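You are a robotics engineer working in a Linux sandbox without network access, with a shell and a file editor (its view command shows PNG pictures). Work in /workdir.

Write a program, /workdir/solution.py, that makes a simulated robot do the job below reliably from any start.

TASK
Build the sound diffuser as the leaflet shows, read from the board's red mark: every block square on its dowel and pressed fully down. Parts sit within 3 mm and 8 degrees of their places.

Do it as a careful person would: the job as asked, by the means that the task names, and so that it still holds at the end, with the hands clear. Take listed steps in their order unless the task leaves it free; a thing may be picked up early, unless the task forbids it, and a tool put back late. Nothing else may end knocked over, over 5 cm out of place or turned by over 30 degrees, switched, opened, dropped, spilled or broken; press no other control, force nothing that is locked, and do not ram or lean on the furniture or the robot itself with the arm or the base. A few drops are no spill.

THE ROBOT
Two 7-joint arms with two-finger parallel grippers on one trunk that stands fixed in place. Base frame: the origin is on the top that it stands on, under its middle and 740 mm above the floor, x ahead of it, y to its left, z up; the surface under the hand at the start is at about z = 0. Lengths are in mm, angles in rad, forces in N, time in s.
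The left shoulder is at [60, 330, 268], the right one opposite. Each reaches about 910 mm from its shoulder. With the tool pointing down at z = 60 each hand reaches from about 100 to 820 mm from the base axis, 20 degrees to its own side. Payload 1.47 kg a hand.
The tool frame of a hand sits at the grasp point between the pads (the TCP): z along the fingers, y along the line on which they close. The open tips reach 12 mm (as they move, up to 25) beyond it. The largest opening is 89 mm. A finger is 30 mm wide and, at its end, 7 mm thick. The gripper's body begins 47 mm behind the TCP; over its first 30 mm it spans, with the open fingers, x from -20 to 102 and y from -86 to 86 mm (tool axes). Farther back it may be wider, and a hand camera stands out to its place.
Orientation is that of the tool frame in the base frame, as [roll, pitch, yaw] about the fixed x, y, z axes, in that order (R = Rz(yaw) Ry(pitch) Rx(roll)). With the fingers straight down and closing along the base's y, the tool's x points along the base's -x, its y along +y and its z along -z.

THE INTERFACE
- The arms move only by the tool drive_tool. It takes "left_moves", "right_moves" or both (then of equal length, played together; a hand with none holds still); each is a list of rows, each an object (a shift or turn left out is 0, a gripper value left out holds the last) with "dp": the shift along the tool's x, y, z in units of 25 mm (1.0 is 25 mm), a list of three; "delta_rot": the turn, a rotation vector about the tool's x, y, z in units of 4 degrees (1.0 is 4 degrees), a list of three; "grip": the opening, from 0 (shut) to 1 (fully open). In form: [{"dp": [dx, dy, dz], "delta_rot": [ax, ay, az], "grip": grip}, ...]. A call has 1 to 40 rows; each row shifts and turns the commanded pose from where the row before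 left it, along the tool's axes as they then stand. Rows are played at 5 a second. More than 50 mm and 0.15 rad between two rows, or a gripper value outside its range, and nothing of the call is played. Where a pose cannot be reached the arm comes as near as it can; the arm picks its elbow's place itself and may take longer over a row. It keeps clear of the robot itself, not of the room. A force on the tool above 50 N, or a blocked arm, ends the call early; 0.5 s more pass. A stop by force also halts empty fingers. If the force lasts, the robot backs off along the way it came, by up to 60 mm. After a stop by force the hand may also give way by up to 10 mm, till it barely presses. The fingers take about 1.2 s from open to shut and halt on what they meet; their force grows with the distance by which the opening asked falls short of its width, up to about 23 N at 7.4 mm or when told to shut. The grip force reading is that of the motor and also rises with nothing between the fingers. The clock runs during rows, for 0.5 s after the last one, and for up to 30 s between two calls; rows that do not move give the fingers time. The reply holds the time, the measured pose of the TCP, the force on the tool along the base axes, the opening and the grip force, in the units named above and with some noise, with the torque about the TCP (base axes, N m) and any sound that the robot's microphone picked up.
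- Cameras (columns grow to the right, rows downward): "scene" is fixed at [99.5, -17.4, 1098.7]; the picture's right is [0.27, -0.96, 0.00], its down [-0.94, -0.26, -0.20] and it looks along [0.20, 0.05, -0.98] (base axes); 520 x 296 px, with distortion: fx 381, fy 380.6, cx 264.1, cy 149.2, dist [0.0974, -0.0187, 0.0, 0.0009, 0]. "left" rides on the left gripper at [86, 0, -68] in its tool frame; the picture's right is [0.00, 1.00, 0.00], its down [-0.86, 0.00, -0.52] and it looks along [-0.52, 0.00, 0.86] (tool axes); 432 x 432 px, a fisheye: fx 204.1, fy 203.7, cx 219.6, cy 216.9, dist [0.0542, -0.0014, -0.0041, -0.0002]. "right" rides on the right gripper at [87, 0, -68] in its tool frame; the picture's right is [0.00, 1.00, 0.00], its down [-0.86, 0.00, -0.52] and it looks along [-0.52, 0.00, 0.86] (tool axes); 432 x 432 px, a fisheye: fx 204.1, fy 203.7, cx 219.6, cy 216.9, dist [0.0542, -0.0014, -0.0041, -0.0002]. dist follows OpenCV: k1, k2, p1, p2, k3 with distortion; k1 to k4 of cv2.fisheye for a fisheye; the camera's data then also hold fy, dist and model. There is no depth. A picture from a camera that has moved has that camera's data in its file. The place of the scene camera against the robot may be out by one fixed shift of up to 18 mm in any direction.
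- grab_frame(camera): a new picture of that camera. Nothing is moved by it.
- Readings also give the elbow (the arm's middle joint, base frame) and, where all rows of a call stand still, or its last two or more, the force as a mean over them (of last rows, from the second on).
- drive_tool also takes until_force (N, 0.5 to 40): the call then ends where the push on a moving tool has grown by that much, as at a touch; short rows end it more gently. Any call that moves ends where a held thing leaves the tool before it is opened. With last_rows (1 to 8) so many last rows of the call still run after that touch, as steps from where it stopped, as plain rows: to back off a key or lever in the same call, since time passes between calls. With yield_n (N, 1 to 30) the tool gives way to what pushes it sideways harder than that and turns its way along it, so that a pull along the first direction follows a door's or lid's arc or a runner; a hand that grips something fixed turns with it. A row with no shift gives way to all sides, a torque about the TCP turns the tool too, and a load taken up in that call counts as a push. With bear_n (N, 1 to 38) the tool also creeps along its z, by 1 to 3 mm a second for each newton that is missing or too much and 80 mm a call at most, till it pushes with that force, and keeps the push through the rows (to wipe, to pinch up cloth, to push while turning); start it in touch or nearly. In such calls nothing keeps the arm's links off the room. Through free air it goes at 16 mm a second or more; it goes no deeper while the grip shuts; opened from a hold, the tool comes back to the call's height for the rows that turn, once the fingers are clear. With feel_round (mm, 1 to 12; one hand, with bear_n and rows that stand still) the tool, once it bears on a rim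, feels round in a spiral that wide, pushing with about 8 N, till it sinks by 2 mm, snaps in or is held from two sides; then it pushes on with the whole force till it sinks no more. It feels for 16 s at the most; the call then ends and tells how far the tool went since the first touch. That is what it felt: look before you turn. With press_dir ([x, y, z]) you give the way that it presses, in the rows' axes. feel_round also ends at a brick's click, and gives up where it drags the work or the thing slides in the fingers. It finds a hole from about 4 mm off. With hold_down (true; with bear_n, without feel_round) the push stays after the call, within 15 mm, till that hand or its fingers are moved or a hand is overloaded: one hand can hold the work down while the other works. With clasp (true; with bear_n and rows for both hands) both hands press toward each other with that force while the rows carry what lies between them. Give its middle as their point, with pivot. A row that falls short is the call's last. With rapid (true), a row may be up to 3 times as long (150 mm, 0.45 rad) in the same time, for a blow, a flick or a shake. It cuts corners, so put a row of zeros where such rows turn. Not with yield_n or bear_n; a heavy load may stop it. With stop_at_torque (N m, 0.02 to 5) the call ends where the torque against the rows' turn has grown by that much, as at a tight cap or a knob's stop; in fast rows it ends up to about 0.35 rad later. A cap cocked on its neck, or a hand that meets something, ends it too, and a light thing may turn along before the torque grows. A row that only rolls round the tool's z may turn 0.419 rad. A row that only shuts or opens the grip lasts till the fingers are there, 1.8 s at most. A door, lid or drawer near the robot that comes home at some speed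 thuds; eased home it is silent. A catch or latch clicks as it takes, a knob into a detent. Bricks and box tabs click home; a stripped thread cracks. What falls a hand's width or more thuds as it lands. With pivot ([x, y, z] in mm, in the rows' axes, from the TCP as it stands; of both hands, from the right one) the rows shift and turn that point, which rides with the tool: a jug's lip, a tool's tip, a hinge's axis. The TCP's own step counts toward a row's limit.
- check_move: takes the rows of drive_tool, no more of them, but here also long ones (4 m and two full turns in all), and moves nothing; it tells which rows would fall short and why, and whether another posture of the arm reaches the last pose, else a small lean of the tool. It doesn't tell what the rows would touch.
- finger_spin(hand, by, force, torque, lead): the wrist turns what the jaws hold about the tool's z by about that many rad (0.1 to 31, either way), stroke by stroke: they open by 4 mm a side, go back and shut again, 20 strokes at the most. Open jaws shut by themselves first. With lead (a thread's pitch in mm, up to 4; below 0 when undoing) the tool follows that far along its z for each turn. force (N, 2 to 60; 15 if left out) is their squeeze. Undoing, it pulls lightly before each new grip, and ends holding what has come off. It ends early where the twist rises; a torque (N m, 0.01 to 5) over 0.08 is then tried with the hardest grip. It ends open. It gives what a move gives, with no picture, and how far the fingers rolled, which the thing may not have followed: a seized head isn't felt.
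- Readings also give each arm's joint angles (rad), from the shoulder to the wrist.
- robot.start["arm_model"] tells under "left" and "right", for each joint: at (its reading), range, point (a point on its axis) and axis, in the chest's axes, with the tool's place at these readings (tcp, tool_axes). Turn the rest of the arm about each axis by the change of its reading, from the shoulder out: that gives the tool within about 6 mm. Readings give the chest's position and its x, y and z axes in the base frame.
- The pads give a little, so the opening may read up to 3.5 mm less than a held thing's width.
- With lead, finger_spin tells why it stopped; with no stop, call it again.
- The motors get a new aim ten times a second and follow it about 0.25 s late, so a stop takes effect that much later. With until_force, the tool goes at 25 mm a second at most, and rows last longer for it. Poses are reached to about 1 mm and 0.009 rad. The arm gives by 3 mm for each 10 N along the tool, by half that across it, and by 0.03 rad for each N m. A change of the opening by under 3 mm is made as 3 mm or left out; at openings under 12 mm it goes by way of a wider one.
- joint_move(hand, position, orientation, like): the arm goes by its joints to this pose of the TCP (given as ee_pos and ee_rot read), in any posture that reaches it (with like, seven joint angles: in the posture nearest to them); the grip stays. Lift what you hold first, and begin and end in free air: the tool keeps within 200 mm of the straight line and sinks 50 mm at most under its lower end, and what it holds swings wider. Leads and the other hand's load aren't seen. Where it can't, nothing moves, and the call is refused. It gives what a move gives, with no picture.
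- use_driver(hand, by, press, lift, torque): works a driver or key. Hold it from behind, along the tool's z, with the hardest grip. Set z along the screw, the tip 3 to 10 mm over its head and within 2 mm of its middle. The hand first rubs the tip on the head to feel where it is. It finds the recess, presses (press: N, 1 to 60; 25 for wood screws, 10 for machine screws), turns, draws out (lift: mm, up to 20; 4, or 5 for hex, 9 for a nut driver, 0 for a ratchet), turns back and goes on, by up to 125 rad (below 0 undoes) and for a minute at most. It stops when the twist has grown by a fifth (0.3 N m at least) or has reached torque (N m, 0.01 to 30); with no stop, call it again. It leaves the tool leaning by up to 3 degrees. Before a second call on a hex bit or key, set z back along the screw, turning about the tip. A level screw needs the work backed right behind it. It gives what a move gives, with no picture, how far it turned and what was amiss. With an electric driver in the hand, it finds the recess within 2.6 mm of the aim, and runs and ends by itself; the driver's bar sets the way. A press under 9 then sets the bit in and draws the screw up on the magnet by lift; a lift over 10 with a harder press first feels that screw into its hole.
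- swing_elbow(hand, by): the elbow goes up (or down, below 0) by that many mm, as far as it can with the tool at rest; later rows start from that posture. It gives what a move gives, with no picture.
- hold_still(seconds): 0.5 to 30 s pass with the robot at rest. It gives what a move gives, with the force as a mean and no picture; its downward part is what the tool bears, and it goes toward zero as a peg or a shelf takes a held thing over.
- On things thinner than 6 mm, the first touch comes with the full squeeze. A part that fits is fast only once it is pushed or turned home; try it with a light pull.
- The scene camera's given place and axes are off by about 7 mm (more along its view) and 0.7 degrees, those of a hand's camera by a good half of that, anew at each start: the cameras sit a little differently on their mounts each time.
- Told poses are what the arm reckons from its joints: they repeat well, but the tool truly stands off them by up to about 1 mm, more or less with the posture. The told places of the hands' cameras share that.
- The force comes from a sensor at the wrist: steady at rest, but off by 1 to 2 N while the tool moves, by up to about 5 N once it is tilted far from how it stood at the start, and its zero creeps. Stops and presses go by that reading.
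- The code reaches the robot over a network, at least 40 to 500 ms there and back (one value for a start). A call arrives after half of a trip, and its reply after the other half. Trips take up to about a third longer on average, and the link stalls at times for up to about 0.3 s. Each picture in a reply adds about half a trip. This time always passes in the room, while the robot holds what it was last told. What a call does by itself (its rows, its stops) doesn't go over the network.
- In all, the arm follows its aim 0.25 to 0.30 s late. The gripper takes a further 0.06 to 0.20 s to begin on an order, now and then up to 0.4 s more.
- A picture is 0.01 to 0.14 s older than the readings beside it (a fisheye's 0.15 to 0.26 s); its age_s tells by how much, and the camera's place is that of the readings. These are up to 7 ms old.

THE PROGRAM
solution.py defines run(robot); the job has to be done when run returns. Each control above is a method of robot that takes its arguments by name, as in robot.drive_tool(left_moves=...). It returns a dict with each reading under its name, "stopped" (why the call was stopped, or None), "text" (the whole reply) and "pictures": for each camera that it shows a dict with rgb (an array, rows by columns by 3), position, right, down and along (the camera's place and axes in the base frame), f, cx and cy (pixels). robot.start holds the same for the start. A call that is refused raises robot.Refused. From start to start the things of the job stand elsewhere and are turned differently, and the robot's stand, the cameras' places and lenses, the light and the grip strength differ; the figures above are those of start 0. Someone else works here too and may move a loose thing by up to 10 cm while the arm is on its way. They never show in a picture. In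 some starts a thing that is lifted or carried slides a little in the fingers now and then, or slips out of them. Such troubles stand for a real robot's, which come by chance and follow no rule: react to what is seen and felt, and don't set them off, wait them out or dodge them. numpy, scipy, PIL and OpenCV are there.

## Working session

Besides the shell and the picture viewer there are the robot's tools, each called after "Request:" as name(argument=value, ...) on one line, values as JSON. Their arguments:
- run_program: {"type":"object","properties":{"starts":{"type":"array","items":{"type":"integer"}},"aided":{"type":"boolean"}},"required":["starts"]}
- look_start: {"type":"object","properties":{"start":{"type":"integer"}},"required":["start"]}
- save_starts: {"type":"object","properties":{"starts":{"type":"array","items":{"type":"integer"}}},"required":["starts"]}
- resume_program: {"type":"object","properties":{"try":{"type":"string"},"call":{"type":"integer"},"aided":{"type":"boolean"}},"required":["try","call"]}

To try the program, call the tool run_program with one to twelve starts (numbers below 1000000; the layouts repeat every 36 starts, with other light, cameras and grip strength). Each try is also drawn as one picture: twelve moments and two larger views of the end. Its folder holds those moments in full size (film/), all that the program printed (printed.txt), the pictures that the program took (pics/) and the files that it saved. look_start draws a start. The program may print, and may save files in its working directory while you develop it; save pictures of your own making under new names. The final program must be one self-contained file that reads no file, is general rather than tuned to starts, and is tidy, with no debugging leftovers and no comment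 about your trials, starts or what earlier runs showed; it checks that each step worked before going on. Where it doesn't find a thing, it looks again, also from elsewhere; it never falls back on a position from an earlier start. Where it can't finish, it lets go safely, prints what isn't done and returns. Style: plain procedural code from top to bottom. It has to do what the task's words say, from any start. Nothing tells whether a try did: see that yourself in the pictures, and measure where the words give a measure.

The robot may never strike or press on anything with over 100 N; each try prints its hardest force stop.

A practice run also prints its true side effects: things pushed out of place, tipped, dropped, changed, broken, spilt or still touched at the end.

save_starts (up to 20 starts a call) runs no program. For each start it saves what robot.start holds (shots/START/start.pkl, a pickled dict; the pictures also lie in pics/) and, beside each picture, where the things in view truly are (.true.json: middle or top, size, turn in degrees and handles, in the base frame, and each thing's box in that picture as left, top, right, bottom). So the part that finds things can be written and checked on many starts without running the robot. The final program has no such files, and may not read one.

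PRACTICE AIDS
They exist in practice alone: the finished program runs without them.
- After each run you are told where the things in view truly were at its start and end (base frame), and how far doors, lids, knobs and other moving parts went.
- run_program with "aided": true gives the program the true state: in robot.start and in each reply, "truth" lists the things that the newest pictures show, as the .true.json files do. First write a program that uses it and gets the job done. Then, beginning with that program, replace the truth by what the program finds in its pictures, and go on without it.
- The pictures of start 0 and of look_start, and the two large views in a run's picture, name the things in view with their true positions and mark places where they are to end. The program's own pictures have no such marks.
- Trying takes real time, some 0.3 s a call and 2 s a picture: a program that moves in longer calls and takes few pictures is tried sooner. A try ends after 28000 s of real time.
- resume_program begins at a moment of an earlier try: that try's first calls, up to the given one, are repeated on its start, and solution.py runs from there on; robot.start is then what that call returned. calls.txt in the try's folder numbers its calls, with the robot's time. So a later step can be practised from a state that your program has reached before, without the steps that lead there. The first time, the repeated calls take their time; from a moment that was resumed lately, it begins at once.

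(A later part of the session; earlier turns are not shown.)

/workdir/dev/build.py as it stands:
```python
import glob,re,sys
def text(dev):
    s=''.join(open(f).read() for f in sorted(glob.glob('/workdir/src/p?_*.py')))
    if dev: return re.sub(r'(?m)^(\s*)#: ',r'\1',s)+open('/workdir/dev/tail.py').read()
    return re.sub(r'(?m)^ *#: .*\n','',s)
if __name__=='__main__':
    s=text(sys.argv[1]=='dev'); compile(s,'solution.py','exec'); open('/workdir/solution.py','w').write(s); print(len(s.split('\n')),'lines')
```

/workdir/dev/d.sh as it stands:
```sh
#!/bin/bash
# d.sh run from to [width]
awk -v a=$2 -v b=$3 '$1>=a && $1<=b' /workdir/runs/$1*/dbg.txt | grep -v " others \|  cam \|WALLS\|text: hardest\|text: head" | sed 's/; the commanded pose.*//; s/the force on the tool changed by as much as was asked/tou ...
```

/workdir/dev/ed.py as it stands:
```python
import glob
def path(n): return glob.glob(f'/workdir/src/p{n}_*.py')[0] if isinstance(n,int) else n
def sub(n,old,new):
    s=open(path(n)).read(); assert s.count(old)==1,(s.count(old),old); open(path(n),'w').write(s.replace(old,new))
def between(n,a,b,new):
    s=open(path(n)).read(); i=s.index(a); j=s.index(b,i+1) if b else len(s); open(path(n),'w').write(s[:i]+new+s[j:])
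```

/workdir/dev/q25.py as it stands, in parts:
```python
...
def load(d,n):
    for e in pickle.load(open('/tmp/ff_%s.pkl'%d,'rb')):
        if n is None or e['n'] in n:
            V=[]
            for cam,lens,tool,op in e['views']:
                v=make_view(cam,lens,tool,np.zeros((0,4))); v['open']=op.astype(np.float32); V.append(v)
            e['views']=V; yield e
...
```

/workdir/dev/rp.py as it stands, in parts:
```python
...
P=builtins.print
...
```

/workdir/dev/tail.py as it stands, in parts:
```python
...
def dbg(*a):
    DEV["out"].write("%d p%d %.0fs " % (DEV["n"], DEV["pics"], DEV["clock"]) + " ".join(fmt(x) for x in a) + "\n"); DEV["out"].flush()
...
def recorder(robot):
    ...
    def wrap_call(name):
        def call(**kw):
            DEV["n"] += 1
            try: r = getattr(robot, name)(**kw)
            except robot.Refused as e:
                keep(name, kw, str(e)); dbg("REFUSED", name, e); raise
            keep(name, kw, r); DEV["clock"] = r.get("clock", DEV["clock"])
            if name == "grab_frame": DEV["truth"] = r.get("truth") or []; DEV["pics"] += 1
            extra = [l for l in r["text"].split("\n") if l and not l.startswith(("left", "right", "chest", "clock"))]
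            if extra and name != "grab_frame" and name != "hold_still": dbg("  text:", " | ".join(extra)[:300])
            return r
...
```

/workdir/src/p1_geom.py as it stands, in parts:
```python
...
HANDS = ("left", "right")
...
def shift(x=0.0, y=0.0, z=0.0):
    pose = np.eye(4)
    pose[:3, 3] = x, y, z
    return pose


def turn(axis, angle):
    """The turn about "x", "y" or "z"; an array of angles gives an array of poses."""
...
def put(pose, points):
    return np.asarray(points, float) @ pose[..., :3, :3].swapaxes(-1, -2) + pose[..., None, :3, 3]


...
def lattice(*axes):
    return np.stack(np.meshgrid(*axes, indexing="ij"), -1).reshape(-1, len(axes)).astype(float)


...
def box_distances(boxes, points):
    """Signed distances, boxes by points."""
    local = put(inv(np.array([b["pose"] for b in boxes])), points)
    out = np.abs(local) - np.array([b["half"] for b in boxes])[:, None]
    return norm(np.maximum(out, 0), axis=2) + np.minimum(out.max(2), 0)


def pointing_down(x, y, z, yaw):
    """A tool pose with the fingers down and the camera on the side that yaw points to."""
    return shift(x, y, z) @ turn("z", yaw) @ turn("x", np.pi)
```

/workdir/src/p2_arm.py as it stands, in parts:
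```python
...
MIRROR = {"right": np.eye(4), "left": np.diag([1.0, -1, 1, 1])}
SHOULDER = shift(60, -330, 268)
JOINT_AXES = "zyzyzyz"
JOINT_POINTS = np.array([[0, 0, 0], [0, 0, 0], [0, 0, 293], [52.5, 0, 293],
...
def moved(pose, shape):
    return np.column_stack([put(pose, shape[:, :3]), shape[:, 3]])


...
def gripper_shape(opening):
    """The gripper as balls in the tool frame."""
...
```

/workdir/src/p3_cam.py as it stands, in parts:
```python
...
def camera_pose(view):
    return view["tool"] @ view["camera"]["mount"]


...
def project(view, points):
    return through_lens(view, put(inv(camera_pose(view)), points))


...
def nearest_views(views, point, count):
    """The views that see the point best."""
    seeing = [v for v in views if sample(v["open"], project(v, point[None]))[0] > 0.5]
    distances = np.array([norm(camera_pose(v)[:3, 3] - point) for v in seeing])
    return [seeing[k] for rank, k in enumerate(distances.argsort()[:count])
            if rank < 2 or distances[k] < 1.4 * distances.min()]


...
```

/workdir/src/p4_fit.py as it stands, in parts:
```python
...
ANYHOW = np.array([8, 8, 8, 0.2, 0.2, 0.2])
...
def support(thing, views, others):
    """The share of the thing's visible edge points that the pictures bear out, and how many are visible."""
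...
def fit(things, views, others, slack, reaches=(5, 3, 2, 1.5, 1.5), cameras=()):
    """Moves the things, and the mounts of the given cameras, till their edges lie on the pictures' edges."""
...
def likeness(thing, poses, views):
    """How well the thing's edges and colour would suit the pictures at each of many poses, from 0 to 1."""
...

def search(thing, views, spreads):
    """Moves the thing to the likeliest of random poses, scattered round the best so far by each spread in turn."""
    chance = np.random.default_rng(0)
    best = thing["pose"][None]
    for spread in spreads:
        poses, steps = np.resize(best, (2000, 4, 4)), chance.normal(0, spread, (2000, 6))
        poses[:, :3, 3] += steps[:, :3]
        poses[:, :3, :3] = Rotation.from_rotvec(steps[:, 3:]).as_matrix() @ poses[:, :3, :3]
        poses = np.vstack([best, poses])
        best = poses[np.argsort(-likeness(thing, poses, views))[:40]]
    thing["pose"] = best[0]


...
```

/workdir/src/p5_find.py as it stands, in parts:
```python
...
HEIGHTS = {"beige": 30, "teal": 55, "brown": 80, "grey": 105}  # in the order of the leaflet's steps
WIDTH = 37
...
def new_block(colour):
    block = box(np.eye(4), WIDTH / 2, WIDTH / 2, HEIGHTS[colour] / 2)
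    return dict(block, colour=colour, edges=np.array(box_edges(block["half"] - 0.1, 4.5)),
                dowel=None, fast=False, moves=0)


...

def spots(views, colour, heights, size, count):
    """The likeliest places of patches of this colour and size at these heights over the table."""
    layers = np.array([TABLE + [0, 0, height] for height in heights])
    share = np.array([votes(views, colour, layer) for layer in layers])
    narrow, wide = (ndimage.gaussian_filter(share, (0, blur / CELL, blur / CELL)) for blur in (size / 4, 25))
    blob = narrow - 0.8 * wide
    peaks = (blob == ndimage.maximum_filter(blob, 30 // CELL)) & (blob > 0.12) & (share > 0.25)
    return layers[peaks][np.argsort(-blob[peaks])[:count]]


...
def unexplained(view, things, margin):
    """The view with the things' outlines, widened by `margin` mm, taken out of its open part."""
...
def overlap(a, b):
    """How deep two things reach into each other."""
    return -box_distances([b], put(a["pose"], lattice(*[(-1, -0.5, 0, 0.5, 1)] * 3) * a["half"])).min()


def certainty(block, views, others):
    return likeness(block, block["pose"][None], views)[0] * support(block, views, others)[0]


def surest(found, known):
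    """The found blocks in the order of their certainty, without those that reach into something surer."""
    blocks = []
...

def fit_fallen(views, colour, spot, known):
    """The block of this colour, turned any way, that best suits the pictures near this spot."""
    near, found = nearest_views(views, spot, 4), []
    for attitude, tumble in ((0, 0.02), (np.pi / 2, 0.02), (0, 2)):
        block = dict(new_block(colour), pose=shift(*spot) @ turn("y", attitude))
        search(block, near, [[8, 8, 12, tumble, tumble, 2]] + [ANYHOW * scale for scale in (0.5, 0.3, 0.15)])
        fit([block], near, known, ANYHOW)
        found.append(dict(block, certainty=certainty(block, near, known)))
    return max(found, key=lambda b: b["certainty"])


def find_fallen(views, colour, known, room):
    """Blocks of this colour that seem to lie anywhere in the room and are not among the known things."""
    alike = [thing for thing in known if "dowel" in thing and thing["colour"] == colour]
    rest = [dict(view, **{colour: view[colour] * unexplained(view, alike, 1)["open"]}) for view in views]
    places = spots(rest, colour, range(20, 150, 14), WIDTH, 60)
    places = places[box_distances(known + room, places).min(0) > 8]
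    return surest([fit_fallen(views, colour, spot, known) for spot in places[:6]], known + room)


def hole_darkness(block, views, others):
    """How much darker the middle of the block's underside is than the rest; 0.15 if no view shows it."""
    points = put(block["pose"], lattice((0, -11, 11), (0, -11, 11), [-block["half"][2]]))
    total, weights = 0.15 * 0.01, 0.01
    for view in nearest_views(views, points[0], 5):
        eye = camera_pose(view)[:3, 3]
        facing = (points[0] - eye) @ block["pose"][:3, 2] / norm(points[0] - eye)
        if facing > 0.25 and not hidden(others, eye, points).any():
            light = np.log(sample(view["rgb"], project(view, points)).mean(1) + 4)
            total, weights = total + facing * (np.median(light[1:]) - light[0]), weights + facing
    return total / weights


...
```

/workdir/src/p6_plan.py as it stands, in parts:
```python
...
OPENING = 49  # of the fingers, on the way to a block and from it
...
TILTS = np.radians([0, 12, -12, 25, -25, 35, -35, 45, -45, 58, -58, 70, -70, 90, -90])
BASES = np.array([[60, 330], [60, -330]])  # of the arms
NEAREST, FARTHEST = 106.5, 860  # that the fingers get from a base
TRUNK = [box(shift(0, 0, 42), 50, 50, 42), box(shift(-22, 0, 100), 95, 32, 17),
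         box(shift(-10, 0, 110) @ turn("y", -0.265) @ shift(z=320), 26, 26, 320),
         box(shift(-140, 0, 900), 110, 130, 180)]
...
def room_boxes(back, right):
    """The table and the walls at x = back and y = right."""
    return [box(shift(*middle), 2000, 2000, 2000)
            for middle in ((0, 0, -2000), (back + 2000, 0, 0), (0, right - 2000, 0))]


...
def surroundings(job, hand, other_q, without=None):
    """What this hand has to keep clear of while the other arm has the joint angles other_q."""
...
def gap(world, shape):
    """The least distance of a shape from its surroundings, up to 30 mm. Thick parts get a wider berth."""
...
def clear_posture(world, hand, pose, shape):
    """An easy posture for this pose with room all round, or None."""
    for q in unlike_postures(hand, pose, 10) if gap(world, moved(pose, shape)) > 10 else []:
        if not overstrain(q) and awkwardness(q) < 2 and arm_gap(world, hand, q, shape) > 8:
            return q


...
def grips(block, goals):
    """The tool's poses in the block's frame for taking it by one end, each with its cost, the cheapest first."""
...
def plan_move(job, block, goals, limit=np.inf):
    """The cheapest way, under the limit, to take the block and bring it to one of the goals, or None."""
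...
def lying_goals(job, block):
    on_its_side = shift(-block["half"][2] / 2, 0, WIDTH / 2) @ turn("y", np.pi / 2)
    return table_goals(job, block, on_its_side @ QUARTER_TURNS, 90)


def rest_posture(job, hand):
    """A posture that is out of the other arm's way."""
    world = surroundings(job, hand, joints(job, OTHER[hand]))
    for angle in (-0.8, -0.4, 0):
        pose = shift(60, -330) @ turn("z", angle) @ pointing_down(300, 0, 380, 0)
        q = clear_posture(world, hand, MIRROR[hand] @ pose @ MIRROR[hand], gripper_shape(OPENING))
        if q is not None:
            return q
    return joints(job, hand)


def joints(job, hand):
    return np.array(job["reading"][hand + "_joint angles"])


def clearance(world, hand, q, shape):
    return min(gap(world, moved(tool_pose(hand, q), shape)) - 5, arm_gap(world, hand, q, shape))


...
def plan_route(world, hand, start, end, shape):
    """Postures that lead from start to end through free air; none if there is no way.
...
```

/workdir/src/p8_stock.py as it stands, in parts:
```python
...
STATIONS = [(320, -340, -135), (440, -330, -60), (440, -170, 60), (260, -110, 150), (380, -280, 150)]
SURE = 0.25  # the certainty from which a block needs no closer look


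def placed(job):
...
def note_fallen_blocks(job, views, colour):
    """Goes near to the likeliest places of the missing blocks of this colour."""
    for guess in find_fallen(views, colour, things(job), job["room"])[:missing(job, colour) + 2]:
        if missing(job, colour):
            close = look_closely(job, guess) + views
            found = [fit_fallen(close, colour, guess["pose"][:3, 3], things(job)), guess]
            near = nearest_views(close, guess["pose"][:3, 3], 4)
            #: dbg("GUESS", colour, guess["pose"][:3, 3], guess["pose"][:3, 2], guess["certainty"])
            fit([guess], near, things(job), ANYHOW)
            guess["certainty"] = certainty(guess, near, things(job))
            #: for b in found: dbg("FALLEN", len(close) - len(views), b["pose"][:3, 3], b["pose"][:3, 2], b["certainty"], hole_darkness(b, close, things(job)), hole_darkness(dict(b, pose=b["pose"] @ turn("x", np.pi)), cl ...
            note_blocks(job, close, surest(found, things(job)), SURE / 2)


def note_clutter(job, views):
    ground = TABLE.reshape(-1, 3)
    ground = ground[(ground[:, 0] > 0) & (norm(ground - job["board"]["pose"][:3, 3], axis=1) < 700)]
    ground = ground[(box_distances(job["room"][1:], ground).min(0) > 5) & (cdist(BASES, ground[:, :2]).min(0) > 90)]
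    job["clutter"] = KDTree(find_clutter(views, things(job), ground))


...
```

View /workdir/v/a.png

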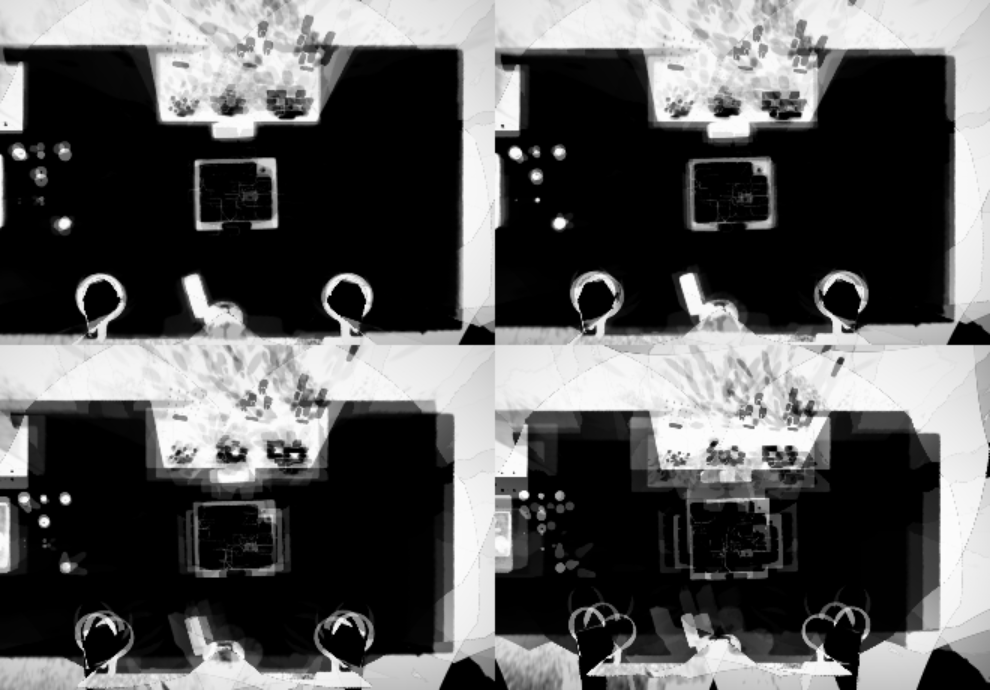

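```bash
cd /workdir/dev; cat > /tmp/e2.py <<'E'
from ed import *
sub(4,'''def search(thing, views, spreads):
    """Moves the thing to the likeliest of random poses, scattered round the best so far by each spread in turn."""
    chance = np.random.default_rng(0)
    best = thing["pose"][None]
''','''def search(thing, best, views, spreads):
    """Moves the thing to the likeliest of random poses, scattered round the best so far by each spread in turn."""
    chance = np.random.default_rng(0)
''')
between(5,"def fit_fallen(","def hole_darkness(",'''def fit_fallen(views, colour, spot, known):
    """The block of this colour, turned any way, that best suits the pictures and has this spot within it."""
    near, found = nearest_views(views, spot, 4), []
    slides = np.array([shift(z=share * (HEIGHTS[colour] - WIDTH)) for share in (-0.5, -0.25, 0, 0.25, 0.5)])
    for attitude, tumble in ((0, 0.02), (np.pi / 2, 0.02), (np.pi / 4, 0.6)):
        block = new_block(colour)
        poses = shift(*spot) @ turn("z", np.arange(12) * np.pi / 6) @ turn("y", attitude) @ slides[:, None]
        spreads = [[7, 7, 10, tumble, tumble, 0.3]] + [ANYHOW * scale for scale in (0.5, 0.3, 0.15)]
        search(block, poses.reshape(-1, 4, 4), near, spreads)
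        fit([block], near, known, ANYHOW)
        found.append(dict(block, certainty=certainty(block, near, known)))
    return max(found, key=lambda b: b["certainty"])


def find_fallen(views, colour, known, room):
    """Blocks of this colour that seem to rest on the table or on the known things, and are not among these."""
    alike = [thing for thing in known if "dowel" in thing and thing["colour"] == colour]
    rest = [dict(view, **{colour: view[colour] * unexplained(view, alike, 1)["open"]}) for view in views]
    places = spots(rest, colour, range(20, 150, 14), WIDTH, 200)
    room_round = box_distances(known + room, places)
    borne = (places[:, 2] < HEIGHTS[colour] + 20) | (room_round[:len(known)].min(0) < 60)
    places = places[borne & (room_round.min(0) > 8) & in_work_area(places)]
    found = [fit_fallen(views, colour, spot, known) for spot in places[:15]]
    return surest([block for block in found if in_work_area(block["pose"][None, :3, 3])[0]], known + room)


''')
sub(5,'''def spots(''','''def in_work_area(points):
    """Which of the points lie ahead of the robot and beside the bases of its arms."""
    return (points[:, 0] > 0) & (cdist(BASES, points[:, :2]).min(0) > 90)


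def spots(''')
sub(6,'''BASES = np.array([[60, 330], [60, -330]])  # of the arms
''','')
sub(2,'''SHOULDER = shift(60, -330, 268)
''','''BASES = np.array([[60, 330], [60, -330]])
SHOULDER = shift(*BASES[1], 268)
''')
sub(6,"shift(60, -330) @ turn","shift(*BASES[1]) @ turn")
sub(8,'''    ground = ground[(ground[:, 0] > 0) & (norm(ground - job["board"]["pose"][:3, 3], axis=1) < 700)]
    ground = ground[(box_distances(job["room"][1:], ground).min(0) > 5) & (cdist(BASES, ground[:, :2]).min(0) > 90)]
''','''    ground = ground[in_work_area(ground) & (norm(ground - job["board"]["pose"][:3, 3], axis=1) < 700)]
    ground = ground[box_distances(job["room"][1:], ground).min(0) > 5]
''')
E
PYTHONPATH=. python3 /tmp/e2.py; grep -n "search(" ../src/*; cat > q26.py <<'E'
from q25 import *
import sys,time
for d in sys.argv[1:]:
    seen=[]
    for e in load(d,None):
        key=(e['colour'],[tuple((b['pose'][:3,3]/30).round()) for b in e['found'] if b['certainty']>0.2],len(e['known']))
        if seen.count(key)>=1: continue
        seen.append(key)
        t=time.time(); new=find_fallen(e['views'],e['colour'],e['known'],e['room'])
        f=lambda L:' '.join('%d,%d,%d:%.2f'%(*b['pose'][:3,3],b['certainty']) for b in L[:3] if b['certainty']>0.07)
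        P(d[-3:],e['n'],e['colour'],'OLD',f(e['found']),'NEW',f(new),'%.0fs'%(time.time()-t),flush=True)
E
(python3 q26.py 022_start98 022_start97 > /tmp/a.txt 2>&1 &); timeout 570 python3 q26.py 022_start94 022_start96 022_start101 > /tmp/b.txt 2>&1; cat /tmp/a.txt /tmp/b.txt
```

```text
../src/p4_fit.py:124:def search(thing, best, views, spreads):
../src/p5_find.py:155:        search(block, poses.reshape(-1, 4, 4), near, spreads)
t98 118 beige OLD 303,264,18:0.40 0,-353,48:0.07 NEW 303,264,18:0.40 13s
t98 477 teal OLD 326,356,17:0.59 NEW 326,356,17:0.59 2s
t98 489 grey OLD 439,164,17:0.51 NEW 500,732,59:0.65 439,164,17:0.51 560,540,50:0.31 15s
t98 676 brown OLD 357,46,95:0.54 10,436,172:0.22 NEW 356,46,95:0.55 563,777,44:0.09 705,704,63:0.08 12s
t98 828 brown OLD 438,-474,17:0.44 -48,199,156:0.24 -85,-156,147:0.21 NEW 438,-474,17:0.44 14s
t98 931 brown OLD 154,184,19:0.61 438,-474,17:0.51 160,138,117:0.07 NEW 154,184,19:0.61 438,-474,17:0.51 14s
t98 958 grey OLD 438,164,17:0.45 NEW 439,164,18:0.49 301,608,22:0.28 426,530,156:0.25 16s
t98 1028 brown OLD 120,167,18:0.59 438,-474,18:0.38 146,143,113:0.07 NEW 120,167,18:0.59 438,-473,18:0.38 14s
t98 1110 brown OLD 65,207,17:0.61 438,-473,18:0.42 117,268,121:0.29 NEW 65,207,17:0.61 438,-473,18:0.41 14s
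t98 1244 brown OLD 438,-474,17:0.49 NEW 438,-474,17:0.49 13s
t98 1253 grey OLD 438,165,18:0.47 NEW 437,165,18:0.49 499,780,58:0.49 557,539,56:0.32 16s
t98 1312 brown OLD 438,-474,17:0.43 -5,163,163:0.22 NEW 437,-473,18:0.43 698,651,67:0.11 12s
t98 1380 brown OLD 451,-429,17:0.46 -68,-160,139:0.29 -51,261,170:0.15 NEW 451,-429,17:0.46 554,765,60:0.11 13s
t98 1393 grey OLD 442,170,20:0.23 NEW 484,737,90:0.59 439,164,17:0.52 300,609,21:0.29 15s
t98 1451 brown OLD 452,-429,17:0.51 -68,201,150:0.30 NEW 451,-429,17:0.51 528,740,85:0.09 14s
t98 1727 grey OLD 439,164,17:0.51 NEW 510,-25,18:0.51 439,164,17:0.51 301,609,22:0.27 17s
t94 114 beige OLD 327,153,18:0.38 198,200,17:0.27 NEW 327,153,19:0.38 114,46,24:0.35 198,199,16:0.27 14s
t94 193 grey OLD 20,-93,51:0.42 132,-213,176:0.11 NEW 20,-93,51:0.42 540,576,80:0.37 446,675,108:0.27 16s
t94 417 beige OLD 241,-27,37:0.48 27,-395,62:0.14 NEW 241,-27,37:0.49 12s
t94 558 teal OLD 343,-201,18:0.45 NEW 343,-201,18:0.46 4s
t94 570 grey OLD 20,-93,51:0.43 128,-205,172:0.09 NEW 20,-93,51:0.43 539,577,75:0.39 68,-6,136:0.24 16s
t94 617 teal OLD 343,-201,17:0.55 NEW 344,-201,17:0.54 4s
t94 800 teal OLD 347,-240,17:0.62 NEW 347,-240,17:0.63 3s
t94 960 brown OLD 304,279,18:0.27 NEW 304,280,18:0.27 13s
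t94 1106 brown OLD 304,280,18:0.36 158,171,19:0.32 NEW 304,280,18:0.35 158,171,19:0.32 292,269,111:0.08 14s
t94 1329 brown OLD 346,205,18:0.34 340,219,88:0.11 NEW 346,205,18:0.34 12s
t94 1342 grey OLD 131,-189,175:0.09 NEW 37,-486,114:0.61 554,621,134:0.48 20,-93,52:0.47 13s
t94 1392 brown OLD 346,204,19:0.38 -84,460,162:0.21 NEW 346,204,19:0.38 12s
t96 116 beige OLD 248,-85,18:0.34 NEW 248,-85,18:0.33 8,713,27:0.11 29,461,42:0.09 10s
t96 388 beige OLD 247,-85,17:0.35 466,-89,123:0.07 NEW 247,-85,17:0.35 19,715,35:0.12 27,470,42:0.08 9s
t96 402 grey OLD  NEW 583,664,124:0.50 470,29,31:0.48 51,-71,177:0.38 14s
t96 570 teal OLD 383,-273,18:0.58 NEW 383,-273,18:0.58 552,-126,117:0.08 3s
t96 742 brown OLD 351,97,83:0.34 -93,-97,141:0.26 NEW 351,97,83:0.35 541,63,122:0.15 13s
t96 791 brown OLD 351,97,83:0.34 -45,-120,142:0.28 -70,266,152:0.18 NEW 351,97,83:0.34 679,706,102:0.09 21,513,79:0.08 13s
t96 803 grey OLD 479,29,30:0.35 21,322,43:0.17 NEW 558,648,133:0.40 479,29,30:0.38 298,702,29:0.27 15s
t96 864 brown OLD 351,96,81:0.29 -55,485,164:0.23 689,732,79:0.14 NEW 351,96,81:0.31 686,726,86:0.17 703,779,59:0.15 14s
t96 910 brown OLD 351,97,82:0.32 -31,450,157:0.23 -67,451,139:0.17 NEW 351,97,82:0.32 689,737,80:0.16 15s
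t96 957 brown OLD 351,96,83:0.34 -61,439,148:0.23 -33,-97,138:0.23 NEW 351,97,83:0.35 699,782,58:0.11 19,-92,167:0.09 11s
t96 969 grey OLD 8,345,79:0.21 NEW 524,628,132:0.44 480,28,30:0.36 301,695,34:0.28 13s
t96 1143 brown OLD 255,-142,17:0.55 343,281,19:0.46 NEW 255,-142,17:0.54 343,281,19:0.42 694,761,75:0.13 11s
t96 1361 grey OLD 203,139,30:0.36 NEW 460,721,99:0.53 428,596,140:0.45 204,139,31:0.44 12s
101 130 brown OLD 488,-398,39:0.28 -4,179,148:0.21 -1,491,171:0.10 NEW 488,-398,40:0.28 14s
101 303 brown OLD -72,-156,150:0.35 488,-398,39:0.26 -66,144,147:0.21 NEW 488,-398,39:0.25 375,821,50:0.09 12s
101 395 beige OLD 483,147,18:0.24 1,340,60:0.08 NEW 483,147,18:0.24 11s
101 408 brown OLD 488,-398,40:0.17 -3,630,137:0.15 380,809,58:0.08 NEW 488,-398,40:0.17 11s
101 421 grey OLD 137,8,56:0.22 9,315,52:0.13 NEW 526,485,51:0.30 301,506,23:0.29 133,15,62:0.28 15s
101 598 teal OLD 281,115,18:0.54 272,95,95:0.09 NEW 281,115,18:0.53 4s
101 798 brown OLD 502,-231,18:0.36 488,-399,39:0.25 -70,405,136:0.24 NEW 502,-231,18:0.36 488,-399,40:0.26 356,755,92:0.08 15s
101 956 brown OLD 303,20,19:0.52 502,-231,18:0.44 -20,397,168:0.13 NEW 303,20,19:0.52 502,-231,18:0.44 369,779,74:0.08 17s
101 1207 grey OLD 424,-133,61:0.54 NEW 424,-133,60:0.55 300,508,20:0.25 519,-155,46:0.24 18s
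101 1323 grey OLD 416,-126,63:0.19 11,319,54:0.14 NEW 424,-133,61:0.46 524,487,53:0.35 301,505,23:0.30 18s
101 1440 grey OLD 410,-119,66:0.15 NEW 424,-133,60:0.47 22,-586,65:0.41 518,-155,46:0.30 16s
101 1547 grey OLD 422,-131,62:0.41 27,327,43:0.23 NEW 424,-133,61:0.54 518,-155,46:0.30 528,484,45:0.30 14s
```

```bash
cd /workdir/dev; cat > q27.py <<'E'
from q25 import *
import sys,time
for d,ns in eval(sys.argv[1]):
    for e in load(d,ns):
        new=find_fallen(e['views'],e['colour'],e['known'],e['room'])
        for b in new[:6]:
            if b['certainty']<0.17: continue
            near=nearest_views(e['views'],b['pose'][:3,3],4); near6=sorted(e['views'],key=lambda v:norm(camera_pose(v)[:3,3]-b['pose'][:3,3]))[:7]
            z=np.sort(put(b['pose'],lattice(*[(-1,1)]*3)*b['half'])[:,2])
            P(d[-3:],e['n'],'%d,%d,%d:%.2f'%(*b['pose'][:3,3],b['certainty']),'z',z[[0,3]].round(),'touch %.0f'%max(overlap(b,k) for k in e['known'] if 'colour' in k),
              ' '.join('%d:%.1f/%d'%(norm(camera_pose(v)[:3,3]-b['pose'][:3,3]),*support(b,[v],e['known'])) for v in near),'all %.2f'%certainty(b,near6,e['known']),flush=True)
E
(python3 q27.py "[('022_start98',[489,958,1393,2193]),('022_start101',[421,1440])]" > /tmp/a.txt 2>&1 &); python3 q27.py "[('022_start94',[114,570,1342]),('022_start96',[402,803,1361])]" > /tmp/b.txt 2>&1; sleep 15; cat /tmp/a.txt /tmp/b.txt
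```

```text
t98 489 500,732,59:0.65 z [ 3. 38.] touch -333  all 0.47
t98 489 439,164,17:0.51 z [-1. -1.] touch -41 387:0.7/117 402:1.0/101 431:0.7/113 437:0.7/71 all 0.51
t98 489 560,540,50:0.31 z [-1. 41.] touch -208 492:0.6/101 588:0.4/104 all 0.17
t98 489 301,608,23:0.27 z [3. 8.] touch -205 440:0.7/101 465:0.6/117 545:0.7/101 all 0.30
t98 489 437,538,145:0.19 z [ 89. 122.] touch -175 295:0.4/71 352:0.6/117 all 0.13
t98 958 439,164,18:0.49 z [-0.  0.] touch -41 386:0.7/117 403:1.0/117 427:0.7/116 433:0.8/70 all 0.50
t98 958 301,608,22:0.28 z [3. 6.] touch -377 445:0.7/117 465:0.6/117 549:0.7/101 all 0.30
t98 958 426,530,156:0.25 z [101. 136.] touch -384 284:0.2/65 342:0.8/86 all 0.17
t98 958 528,538,138:0.23 z [81. 94.] touch -465 421:0.7/100 all 0.23
t98 1393 484,737,90:0.59 z [33. 63.] touch -629  all 0.29
t98 1393 439,164,17:0.52 z [-1. -0.] touch -33 378:0.6/101 407:1.0/101 456:0.9/105 459:0.7/99 all 0.49
t98 1393 300,609,21:0.29 z [2. 3.] touch -514 416:0.7/101 448:0.6/117 509:0.7/101 all 0.30
t98 1393 529,586,49:0.25 z [28. 34.] touch -462 378:0.6/73 466:0.6/117 all 0.23
t98 2193 500,775,64:0.51 z [16. 60.] touch -644 639:0.9/75 all 0.20
t98 2193 510,-25,18:0.44 z [0. 0.] touch -56 380:0.9/117 399:0.9/81 478:0.8/117 490:0.8/91 all 0.39
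t98 2193 301,609,23:0.28 z [3. 7.] touch -511 414:0.7/101 452:0.6/117 509:0.7/101 all 0.31
t98 2193 533,560,72:0.26 z [16. 28.] touch -465 347:0.8/106 438:0.4/117 all 0.21
101 421 526,485,51:0.30 z [27. 38.] touch -179 350:0.6/100 446:0.6/117 all 0.27
101 421 301,506,23:0.29 z [4. 5.] touch -215 386:0.7/117 419:0.6/117 467:0.7/101 all 0.29
101 421 133,15,62:0.28 z [ 6. 15.] touch -78 323:0.6/86 337:0.8/86 all 0.08
101 421 48,-549,101:0.24 z [78. 89.] touch -77 1060:0.2/77 all 0.01
101 421 487,665,146:0.23 z [116. 144.] touch -348 1185:0.6/76 all 0.33
101 1440 424,-133,60:0.47 z [27. 58.] touch -0 336:1.0/101 376:0.7/112 413:0.7/94 462:0.8/109 all 0.42
101 1440 22,-586,65:0.41 z [40. 54.] touch -352 535:0.2/59 589:0.0/61 all 0.02
101 1440 518,-155,46:0.30 z [-1. 28.] touch -52 349:0.7/117 421:0.7/101 441:0.8/117 all 0.28
101 1440 300,511,21:0.28 z [-1.  7.] touch -160 373:0.7/117 413:0.6/117 440:0.5/101 all 0.27
t94 114 327,153,19:0.38 z [0. 1.] touch -12 387:0.7/61 390:1.0/53 413:1.0/54 462:0.8/69 all 0.36
t94 114 114,46,24:0.35 z [ 1. 13.] touch -59 383:0.7/69 405:0.8/56 all 0.12
t94 114 198,199,16:0.27 z [0. 3.] touch -45 384:0.5/69 406:0.7/58 450:0.9/69 479:0.6/42 all 0.25
t94 570 20,-93,51:0.43 z [-1. -1.] touch -79 391:0.9/56 547:1.0/73 all 0.48
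t94 570 539,577,75:0.39 z [17. 44.] touch -237 348:0.7/49 422:0.8/117 all 0.39
t94 570 68,-6,136:0.24 z [111. 125.] touch -111 527:0.3/46 551:0.8/43 all 0.03
t94 570 251,658,21:0.23 z [1. 5.] touch -294 437:0.5/40 509:0.4/117 544:0.6/117 all 0.23
t94 1342 37,-486,114:0.61 z [ 75. 110.] touch -273  all 0.35
t94 1342 554,621,134:0.48 z [ 87. 128.] touch -380 441:0.8/39 all 0.48
t94 1342 20,-93,52:0.47 z [-0. -0.] touch -99 393:0.9/98 514:0.9/92 all 0.47
t94 1342 74,-5,158:0.23 z [124. 157.] touch -47 499:0.3/46 500:0.3/73 all 0.07
t96 402 583,664,124:0.50 z [ 82. 124.] touch -237 458:0.8/60 all 0.25
t96 402 470,29,31:0.48 z [-0. 27.] touch 0 371:1.0/101 387:0.8/117 439:0.8/117 444:0.9/117 all 0.49
t96 402 51,-71,177:0.38 z [159. 159.] touch -122 512:0.8/64 all 0.38
t96 402 511,666,59:0.30 z [ 3. 37.] touch -211 461:0.8/117 547:0.4/47 all 0.30
t96 402 297,707,25:0.27 z [5. 8.] touch -271 575:0.6/117 718:0.7/117 722:0.8/66 all 0.29
t96 402 461,615,154:0.23 z [ 98. 132.] touch -180 344:0.6/85 439:0.8/89 all 0.23
t96 803 558,648,133:0.40 z [77. 90.] touch -242 445:0.8/48 all 0.40
t96 803 479,29,30:0.38 z [ 0. 24.] touch 0 365:0.8/101 376:0.8/117 433:0.9/101 441:0.7/92 all 0.37
t96 803 298,702,29:0.27 z [ 8. 16.] touch -263 591:0.6/117 736:0.6/101 739:0.7/61 all 0.27
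t96 803 508,662,65:0.26 z [ 9. 44.] touch -205 470:0.7/86 562:0.4/60 all 0.26
t96 803 479,599,165:0.24 z [109. 120.] touch -178 354:0.7/71 all 0.24
t96 1361 460,721,99:0.53 z [46. 86.] touch -437  all 0.17
t96 1361 428,596,140:0.45 z [ 85. 120.] touch -321 364:0.8/117 all 0.16
t96 1361 204,139,31:0.44 z [ 2. 25.] touch -2 363:0.5/101 381:0.8/117 421:0.9/117 434:0.7/111 all 0.40
t96 1361 480,30,29:0.40 z [ 0. 23.] touch 0 369:0.9/117 384:0.8/91 470:0.9/95 486:0.8/85 all 0.38
t96 1361 296,708,23:0.33 z [4. 7.] touch -399 470:0.8/68 580:0.7/101 all 0.31
```

```bash
cd /workdir/dev; cat > /tmp/e3.py <<'E'
from ed import *
sub(5,'''def certainty(block, views, others):
    return likeness(block, block["pose"][None], views)[0] * support(block, views, others)[0]
''','''def certainty(block, views, others):
    """From 0 to 1; it is 0 for a block that rests neither on the table nor on the board or another block."""
    on_table = abs(block["pose"][2, 3] - np.abs(block["pose"][2, :3]) @ block["half"]) < 6
    rests = on_table or any(overlap(block, other) > -6 for other in others if "edges" in other)
    return rests * likeness(block, block["pose"][None], views)[0] * support(block, views, others)[0]
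''')
sub(8,'''SURE = 0.25  # the certainty from which a block needs no closer look
''','''SURE = 0.25  # the certainty from which a block needs no closer look
CREDIBLE = {"beige": 0.13, "teal": 0.2, "brown": 0.2, "grey": 0.34}  # the same after one; much else is grey
''')
sub(8,"SURE / 2)","CREDIBLE[colour])")
E
PYTHONPATH=. python3 /tmp/e3.py; grep -h -A2 "GUESS grey" ../runs/0[12]*/dbg.txt | grep FALLEN | sed 's/.*FALLEN \([0-9]\) \(\[[^]]*\]\) \[[^]]*\] \([0-9.]*\).*/\3 \1 \2/' | sort -n | awk '$1>0.2 && $1<0.42' | tr '\n' ';'; dev=1; ./d.sh 022_start96 815 835 150 | grep -v travel
```

```text
0.22 4 [414.42 -124.53 63.75];0.23 1 [2.34 317.70 142.55];0.25 4 [417.99 -127.81 62.72];0.26 4 [417.03 -126.97 62.96];0.27 4 [418.02 -127.67 62.96];0.28 4 [377.32 -49.50 18.61];0.32 3 [444.53 172.35 18.62];0.38 2 [19.17 -93.42 52.53];0.40 2 [18.56 -93.51 51.80];0.41 4 [479.09 29.23 29.47];0.41 4 [479.14 29.13 29.46];815 p190 1346s GUESS grey [479.75 29.54 30.06] [-0.90 -0.40 0.20] 0.35
815 p190 1346s FALLEN 4 [479.09 29.23 29.47] [0.90 0.39 -0.20] 0.41 0.15 0.37 None
815 p190 1346s FALLEN 4 [479.14 29.13 29.46] [-0.90 -0.39 0.20] 0.41 0.37 0.15 None
815 p190 1346s PLAN grey [485.15 -60.71 52.50] left 0.00 [0.00 0.00 56.77] cost 0.14 to None [155.00 10.00 52.50]
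817 p190 1360s   text: every row is in reach
819 p191 1362s refit grey [484.10 -62.40] d [-1.05 -1.69] 1.12 support 0.91 86 true None
820 p191 1363s move left [484.10 -62.40 144.27] err [-0.60 0.40 -0.27] [-0.16 -0.13 0.00] F (0.20 -0.30 0.90) False
822 p192 1364s refit grey [484.43 -62.55] d [0.33 -0.16] 0.35 support 0.83 86 true None
823 p192 1366s move left [484.43 -62.55 109.27] err [0.87 0.05 -0.17] [0.10 0.46 -0.34] F (0.50 -0.40 0.90) False
824 p192 1368s closed 36.80 (-0.20 -0.40 0.90)
825 p192 1370s move left [485.00 -62.40 116.00] err [-0.10 -0.30 0.40] [-0.00 0.00 -0.00] F (0.30 -0.40 -0.10) False
825 p192 1370s PULL -0.40 1.00
826 p192 1372s move left [484.90 -62.70 259.14] err [-0.10 0.50 0.66] [0.12 -0.05 0.11] F (0.50 -0.40 -0.20) False
829 p193 1375s grip d [0.45 0.81 -0.90] [0.04 -0.11 -0.00] (0.94 86) 1
830 p193 1382s move left [154.97 10.85 104.10] err [0.03 0.45 5.20] [0.25 -0.12 -0.06] F (0.50 -0.80 1.00) True
832 p193 1386s move left [155.00 11.30 171.03] err [0.00 -0.30 -0.13] [-0.11 -0.06 -0.00] F (0.60 -0.30 0.40) False
832 p193 1386s PRINT Setback: no block that is due can be taken
```

```bash
cd /workdir/dev; sed -i 's/"grey": 0.34}/"grey": 0.3}/' ../src/p8*; ./d.sh 022_start96 880 1150 130 | grep -E "PRINT|FALLEN|PLAN" | awk '{k=$1 $4; if ($4=="FALLEN" && k==p) next; p=k; $2="";$3=""; print}'; cat > q28.py <<'E'
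from q25 import *
e=next(load('022_start96',[957]))
b=e['found'][0]; P(b['pose'])
known=e['known']; board=[k for k in known if 'mark' in k][0]
job=dict(board=board,blocks=[k for k in known if 'dowel' in k]+[b],fixtures=[k for k in known if 'edges' not in k],room=e['room'],busy='left',failed={h:[] for h in HANDS},rest={h:np.array([-0.4,-0.58,0,2.13,0,1.59,0]) for h in HANDS})
note_clutter(job,e['views']); c=job['clutter'].data; n=c[norm(c-b['pose'][:3,3],axis=1)<130]; P(len(n), put(inv(b['pose']),n).min(0) if len(n) else '', put(inv(b['pose']),n).max(0) if len(n) else '')
for g in (standing_goals,lying_goals):
    p=plan_move(job,b,g(job,b)); P(p and p['cost'])
w=surroundings(job,'left',job['rest']['right'],b); w2=dict(w,clutter=KDTree(np.zeros((0,3))))
for cost,grip in grips(b,lying_goals(job,b))[:8]:
    s=moved(b['pose']@grip,gripper_shape(OPENING)); P('%.1f'%cost,grip[:3,3],(b['pose']@grip)[2,:3],gap(w,s),gap(w2,s))
near=nearest_views(e['views'],b['pose'][:3,3],3)
ims=[]
for v in near:
    u=project(v,b['pose'][None,:3,3])[0].astype(int); ims.append(cv2.resize(cv2.getRectSubPix(v['lens']['rgb'],(130,130),(float(u[0]),float(u[1])))[...,::-1],None,fx=3,fy=3,interpolation=cv2.INTER_CUBIC))
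cv2.imwrite('/workdir/v/a.png',np.hstack(ims))
E
python3 q28.py
```

```text
922   FALLEN 4 [351.65 97.87 82.97] [0.98 -0.13 -0.11] 0.32 0.47 -0.03 [-2.35 0.87 0.97]
924   PRINT Setback: the right arm stopped on its way: stopped (right hand): the arm was blocked (upper arm on something
969   FALLEN 4 [351.28 98.14 83.08] [0.99 -0.12 -0.11] 0.29 0.15 -0.03 [-2.72 1.14 1.08]
978   FALLEN 2 [8.07 345.85 79.48] [0.00 0.00 1.00] 0.00 0.15 0.15 None
991   FALLEN 4 [383.43 587.12 59.03] [-0.03 0.07 1.00] 0.02 0.15 0.09 None
991   PLAN brown [351.27 97.77 82.85] left 49.32 [-26.27 -0.00 -35.00] cost 9.80 to None [345.00 279.90 18.50]
1011   PLAN brown [386.33 -109.82 40.00] left 0.00 [0.00 0.00 44.27] cost 0.09 to 3 [402.46 136.64 61.57]
1036   PLAN brown [407.33 401.20 40.00] left 0.00 [0.00 0.00 44.27] cost 0.14 to 5 [326.95 97.98 61.92]
1064   PLAN brown [269.42 -271.82 40.00] left 0.00 [0.00 0.00 44.27] cost 0.15 to 14 [363.99 22.75 61.94]
1092   PLAN brown [133.78 148.69 40.00] left 12.00 [0.00 -2.97 46.86] cost 1.81 to 8 [288.54 59.46 62.71]
1108   PRINT note: dropped on purpose 13
1110   PRINT Setback: the brown block slipped from the fingers
[[ -0.16   0.     0.99 351.45]
 [ -0.74   0.66  -0.13  96.73]
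 [ -0.65  -0.75  -0.11  83.23]
 [  0.     0.     0.     1.  ]]
184 [  1.57 -59.09  98.4 ] [ 68.67  10.13 121.48]
None
10.476085987716774
2.5 [ -0.   -14.27  35.  ] [ 0.11  0.65 -0.75] -6.723383208531407 -6.723383208531407
2.5 [ -0.   -14.27  35.  ] [-0.11 -0.65 -0.75] -20.105215060665515 -6.723383208531407
2.5 [  0.   -14.27 -35.  ] [-0.11 -0.65 -0.75] -11.977222155397923 -11.977222155397923
2.5 [  0.   -14.27 -35.  ] [ 0.11  0.65 -0.75] -11.977222155397923 -11.977222155397923
3.0 [-14.27  -0.   -35.  ] [-0.11  0.75 -0.65] -3.5797425406556926 -3.5797425406556926
3.0 [-14.27   0.    35.  ] [-0.11  0.75 -0.65] -10.014579544173477 -10.014579544173477
3.0 [-14.27   0.    35.  ] [ 0.11 -0.75 -0.65] -10.014579544173477 -10.014579544173477
3.0 [-14.27  -0.   -35.  ] [ 0.11 -0.75 -0.65] -3.5797425406556926 -3.5797425406556926
```

View /workdir/v/a.png

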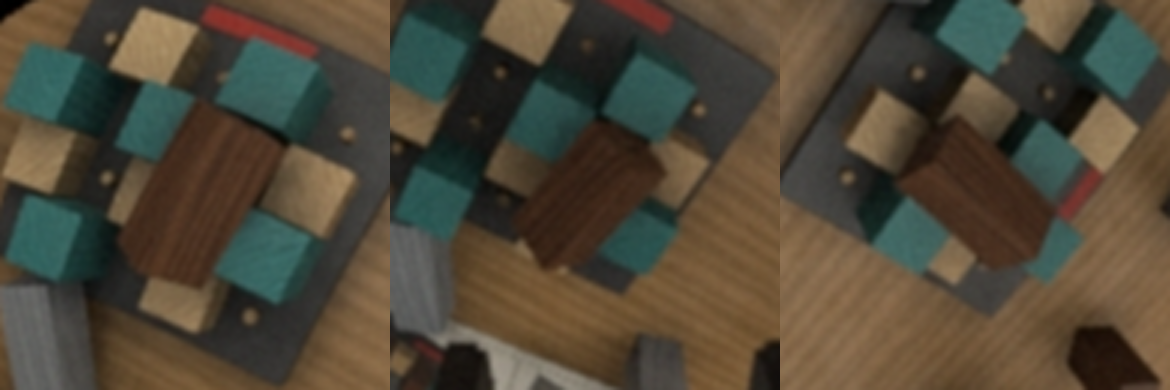

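```bash
cd /workdir/dev; cat > q29.py <<'E'
from q25 import *
import time
P(sorted(set(int(float(l.split()[-1])) for f in glob.glob('/workdir/runs/0[12]*/dbg.txt') for l in open(f) if 'WALLS' in l))[-8:])
for wall in (-515,-530,-560,-600,-700):
    job=dict(board=None,blocks=[],fixtures=TRUNK,room=room_boxes(680,wall),clutter=KDTree(np.zeros((0,3))),reading={h+'_joint angles':[-0.4,-0.58,0,2.13,0,1.59,0] for h in HANDS})
    w=surroundings(job,'right',joints(job,'left')); out=[]
    for s in range(5):
        aside = shift(*35 * np.sin(s * np.array([2.0, 4.5])))
        out.append(''.join('.x'[clear_posture(w,'right',aside @ pointing_down(x, y, 320, np.radians(yaw)),gripper_shape(88 if s==0 else 49)) is not None] for x,y,yaw in STATIONS))
    P(wall,out,rest_posture(job,'right'))
    rest=rest_posture(job,'right')
    for q in ([2.49,-1.46,-0.88,2.62,-0.90,1.79,0.58],[2.4,-1.51,-0.77,2.87,-0.61,1.83,0.93],[1.09,-1.12,-0.72,2.84,2.49,-1.35,-2.1],[0.46,-1.52,-0.79,2.89,-0.79,1.7,0.49],[2.03,-1.23,-0.41,2.94,-0.37,1.63,0.09],[1.4,-0.1,0,2.2,0,1,2.]):
        q=np.array(q); t=time.time()
        if clearance(w,'right',q,gripper_shape(49))<-3: P('   -',end=''); continue
        r=plan_route(w,'right',q,rest,gripper_shape(49)); P('   %d %.0fs'%(len(r),time.time()-t),end='')
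    P()
E
python3 q29.py
```

```text
[-493, -491, -487, -485, -483, -481, -477, -469]
-515 ['xxxxx', 'xxxxx', 'xxxxx', 'xxxxx', 'xxxxx'] [ 0.   -0.58  0.    2.13  0.    1.59  0.  ]
   -   -   -   -   -   2 0s
-530 ['xxxxx', 'xxxxx', 'xxxxx', 'xxxxx', 'xxxxx'] [-0.4  -0.58  0.    2.13  0.    1.59  0.  ]
   -   -   -   -   -   2 0s
-560 ['xxxxx', 'xxxxx', 'xxxxx', 'xxxxx', 'xxxxx'] [-0.4  -0.58  0.    2.13  0.    1.59  0.  ]
   4 2s   -   -   -   -   2 0s
-600 ['xxxxx', 'xxxxx', 'xxxxx', 'xxxxx', 'xxxxx'] [-0.4  -0.58  0.    2.13  0.    1.59  0.  ]
   3 1s   3 0s   -   -   -   2 0s
-700 ['xxxxx', 'xxxxx', 'xxxxx', 'xxxxx', 'xxxxx'] [-0.8  -0.58  0.    2.13  0.    1.59  0.  ]
   2 0s   2 0s   2 0s   2 0s   2 0s   2 0s
```

```bash
cd /workdir/dev; sed -i 's/(-515,-530,-560,-600,-700)/(-455,-469,-485,-500)/' q29.py; python3 q29.py | grep xx; cat offall.sh; cat off.py
```

```text
-455 ['xxxxx', '..xxx', 'xxxxx', 'xxxxx', '..xxx'] [-0.36 -0.6   0.24  2.13  0.13  1.61 -0.16]
-469 ['xxxxx', '..xxx', 'xxxxx', 'xxxxx', 'xxxxx'] [ 0.   -0.58  0.    2.13  0.    1.59  0.  ]
-485 ['xxxxx', 'xxxxx', 'xxxxx', 'xxxxx', 'xxxxx'] [ 0.   -0.58  0.    2.13  0.    1.59  0.  ]
-500 ['xxxxx', 'xxxxx', 'xxxxx', 'xxxxx', 'xxxxx'] [ 0.   -0.58  0.    2.13  0.    1.59  0.  ]
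(timeout 560 python3 off.py 018_start41 018_start63  018_start36 018_start39 018_start37 021_start78 021_start79 021_start80 021_start81 021_start82 > /tmp/o1.txt 2>&1 & timeout 560 python3 off.py 018_start48 018_start57 020_start55 018_start47 018_start40 021_start85 021_start86 021_start87 021_start88 021_start89 > /tmp/o2.txt 2>&1; wait; cat /tmp/o1.txt /tmp/o2.txt | grep -v guess | sed 's/ \[0\.[0-9 .]*\] [0-9]*s$//' | uniq | head -70)
"""offline: survey from a log, then plan all moves"""
from rp import *
exec(SRC)
def offline(d):
    global look_round, look_closely
    C=calls(d); DEV['out']=open('/dev/null','w')
    job={"reading":C[0][2],"busy":"right","held":None,"failed":{h:[] for h in HANDS},"cameras":{h:{"mount":MOUNT,"zoom":1.} for h in HANDS},"surveys":0,"fixtures":TRUNK,"clutter":KDTree(np.zeros((0,3))),"board":None,"blocks":[],"pattern":None}
    ks=[i for i,c in enumerate(C) if c[0]=='grab_frame'][2:14]
    V=[v for v in (view_at(C,k,job['cameras']) for k in ks) if abs(v['tool'][2,3]-320)<3]
    job['reading']=V[-1]['reading']
    def look_round(job): note_walls(job,V); return V
    def look_closely(job,b): P('  guess',b['colour'],b['pose'][:3,3],b['certainty']); return []
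    take_stock(job); return job,V
if __name__=='__main__':
  for d in sys.argv[1:]:
    t=time.time(); job,V=offline(d); P(d,len(job['blocks']),np.sort([b['certainty'] for b in job['blocks']])[:4],'%.0fs'%(time.time()-t))
    for _ in range(30):
        if done(job)==20: break
        t=time.time(); plan=next(filter(None,possible_moves(job)),None)
        if not plan: P('STUCK',[(b['colour'],b['pose'][:2,3]) for b in loose(job)][:2],done(job),'%.0fs'%(time.time()-t)); break
        b=plan['block']; job['busy']=plan['hand']
        if plan['cost']>5.5 or plan['place']['dowel'] is None or time.time()-t>6: P('  ',b['colour'],b['pose'][:2,3].round(),plan['hand'],round(np.degrees(lean(b['pose']@plan['grip']))),plan['grip'][:2,3].round(),'%.1f'%plan['cost'],plan['place']['dowel'],plan['place']['goal'][:2,3].round(),'%.0fs'%(time.time()-t))
        b.update(dowel=plan['place']['dowel'],pose=plan['place']['goal'],fast=plan['place']['dowel'] is not None,moves=b['moves']+1)
```

```bash
cd /workdir; sed -i 's/^DROPS = .*/DROPS = (3, 8, 11, 17)/' dev/tail.py; sed -i 's/("left", "right", "chest", "clock")/("left", "right", "chest", "clock", "head pan")/' dev/tail.py; python3 dev/build.py dev
```

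```text
1590 lines
```

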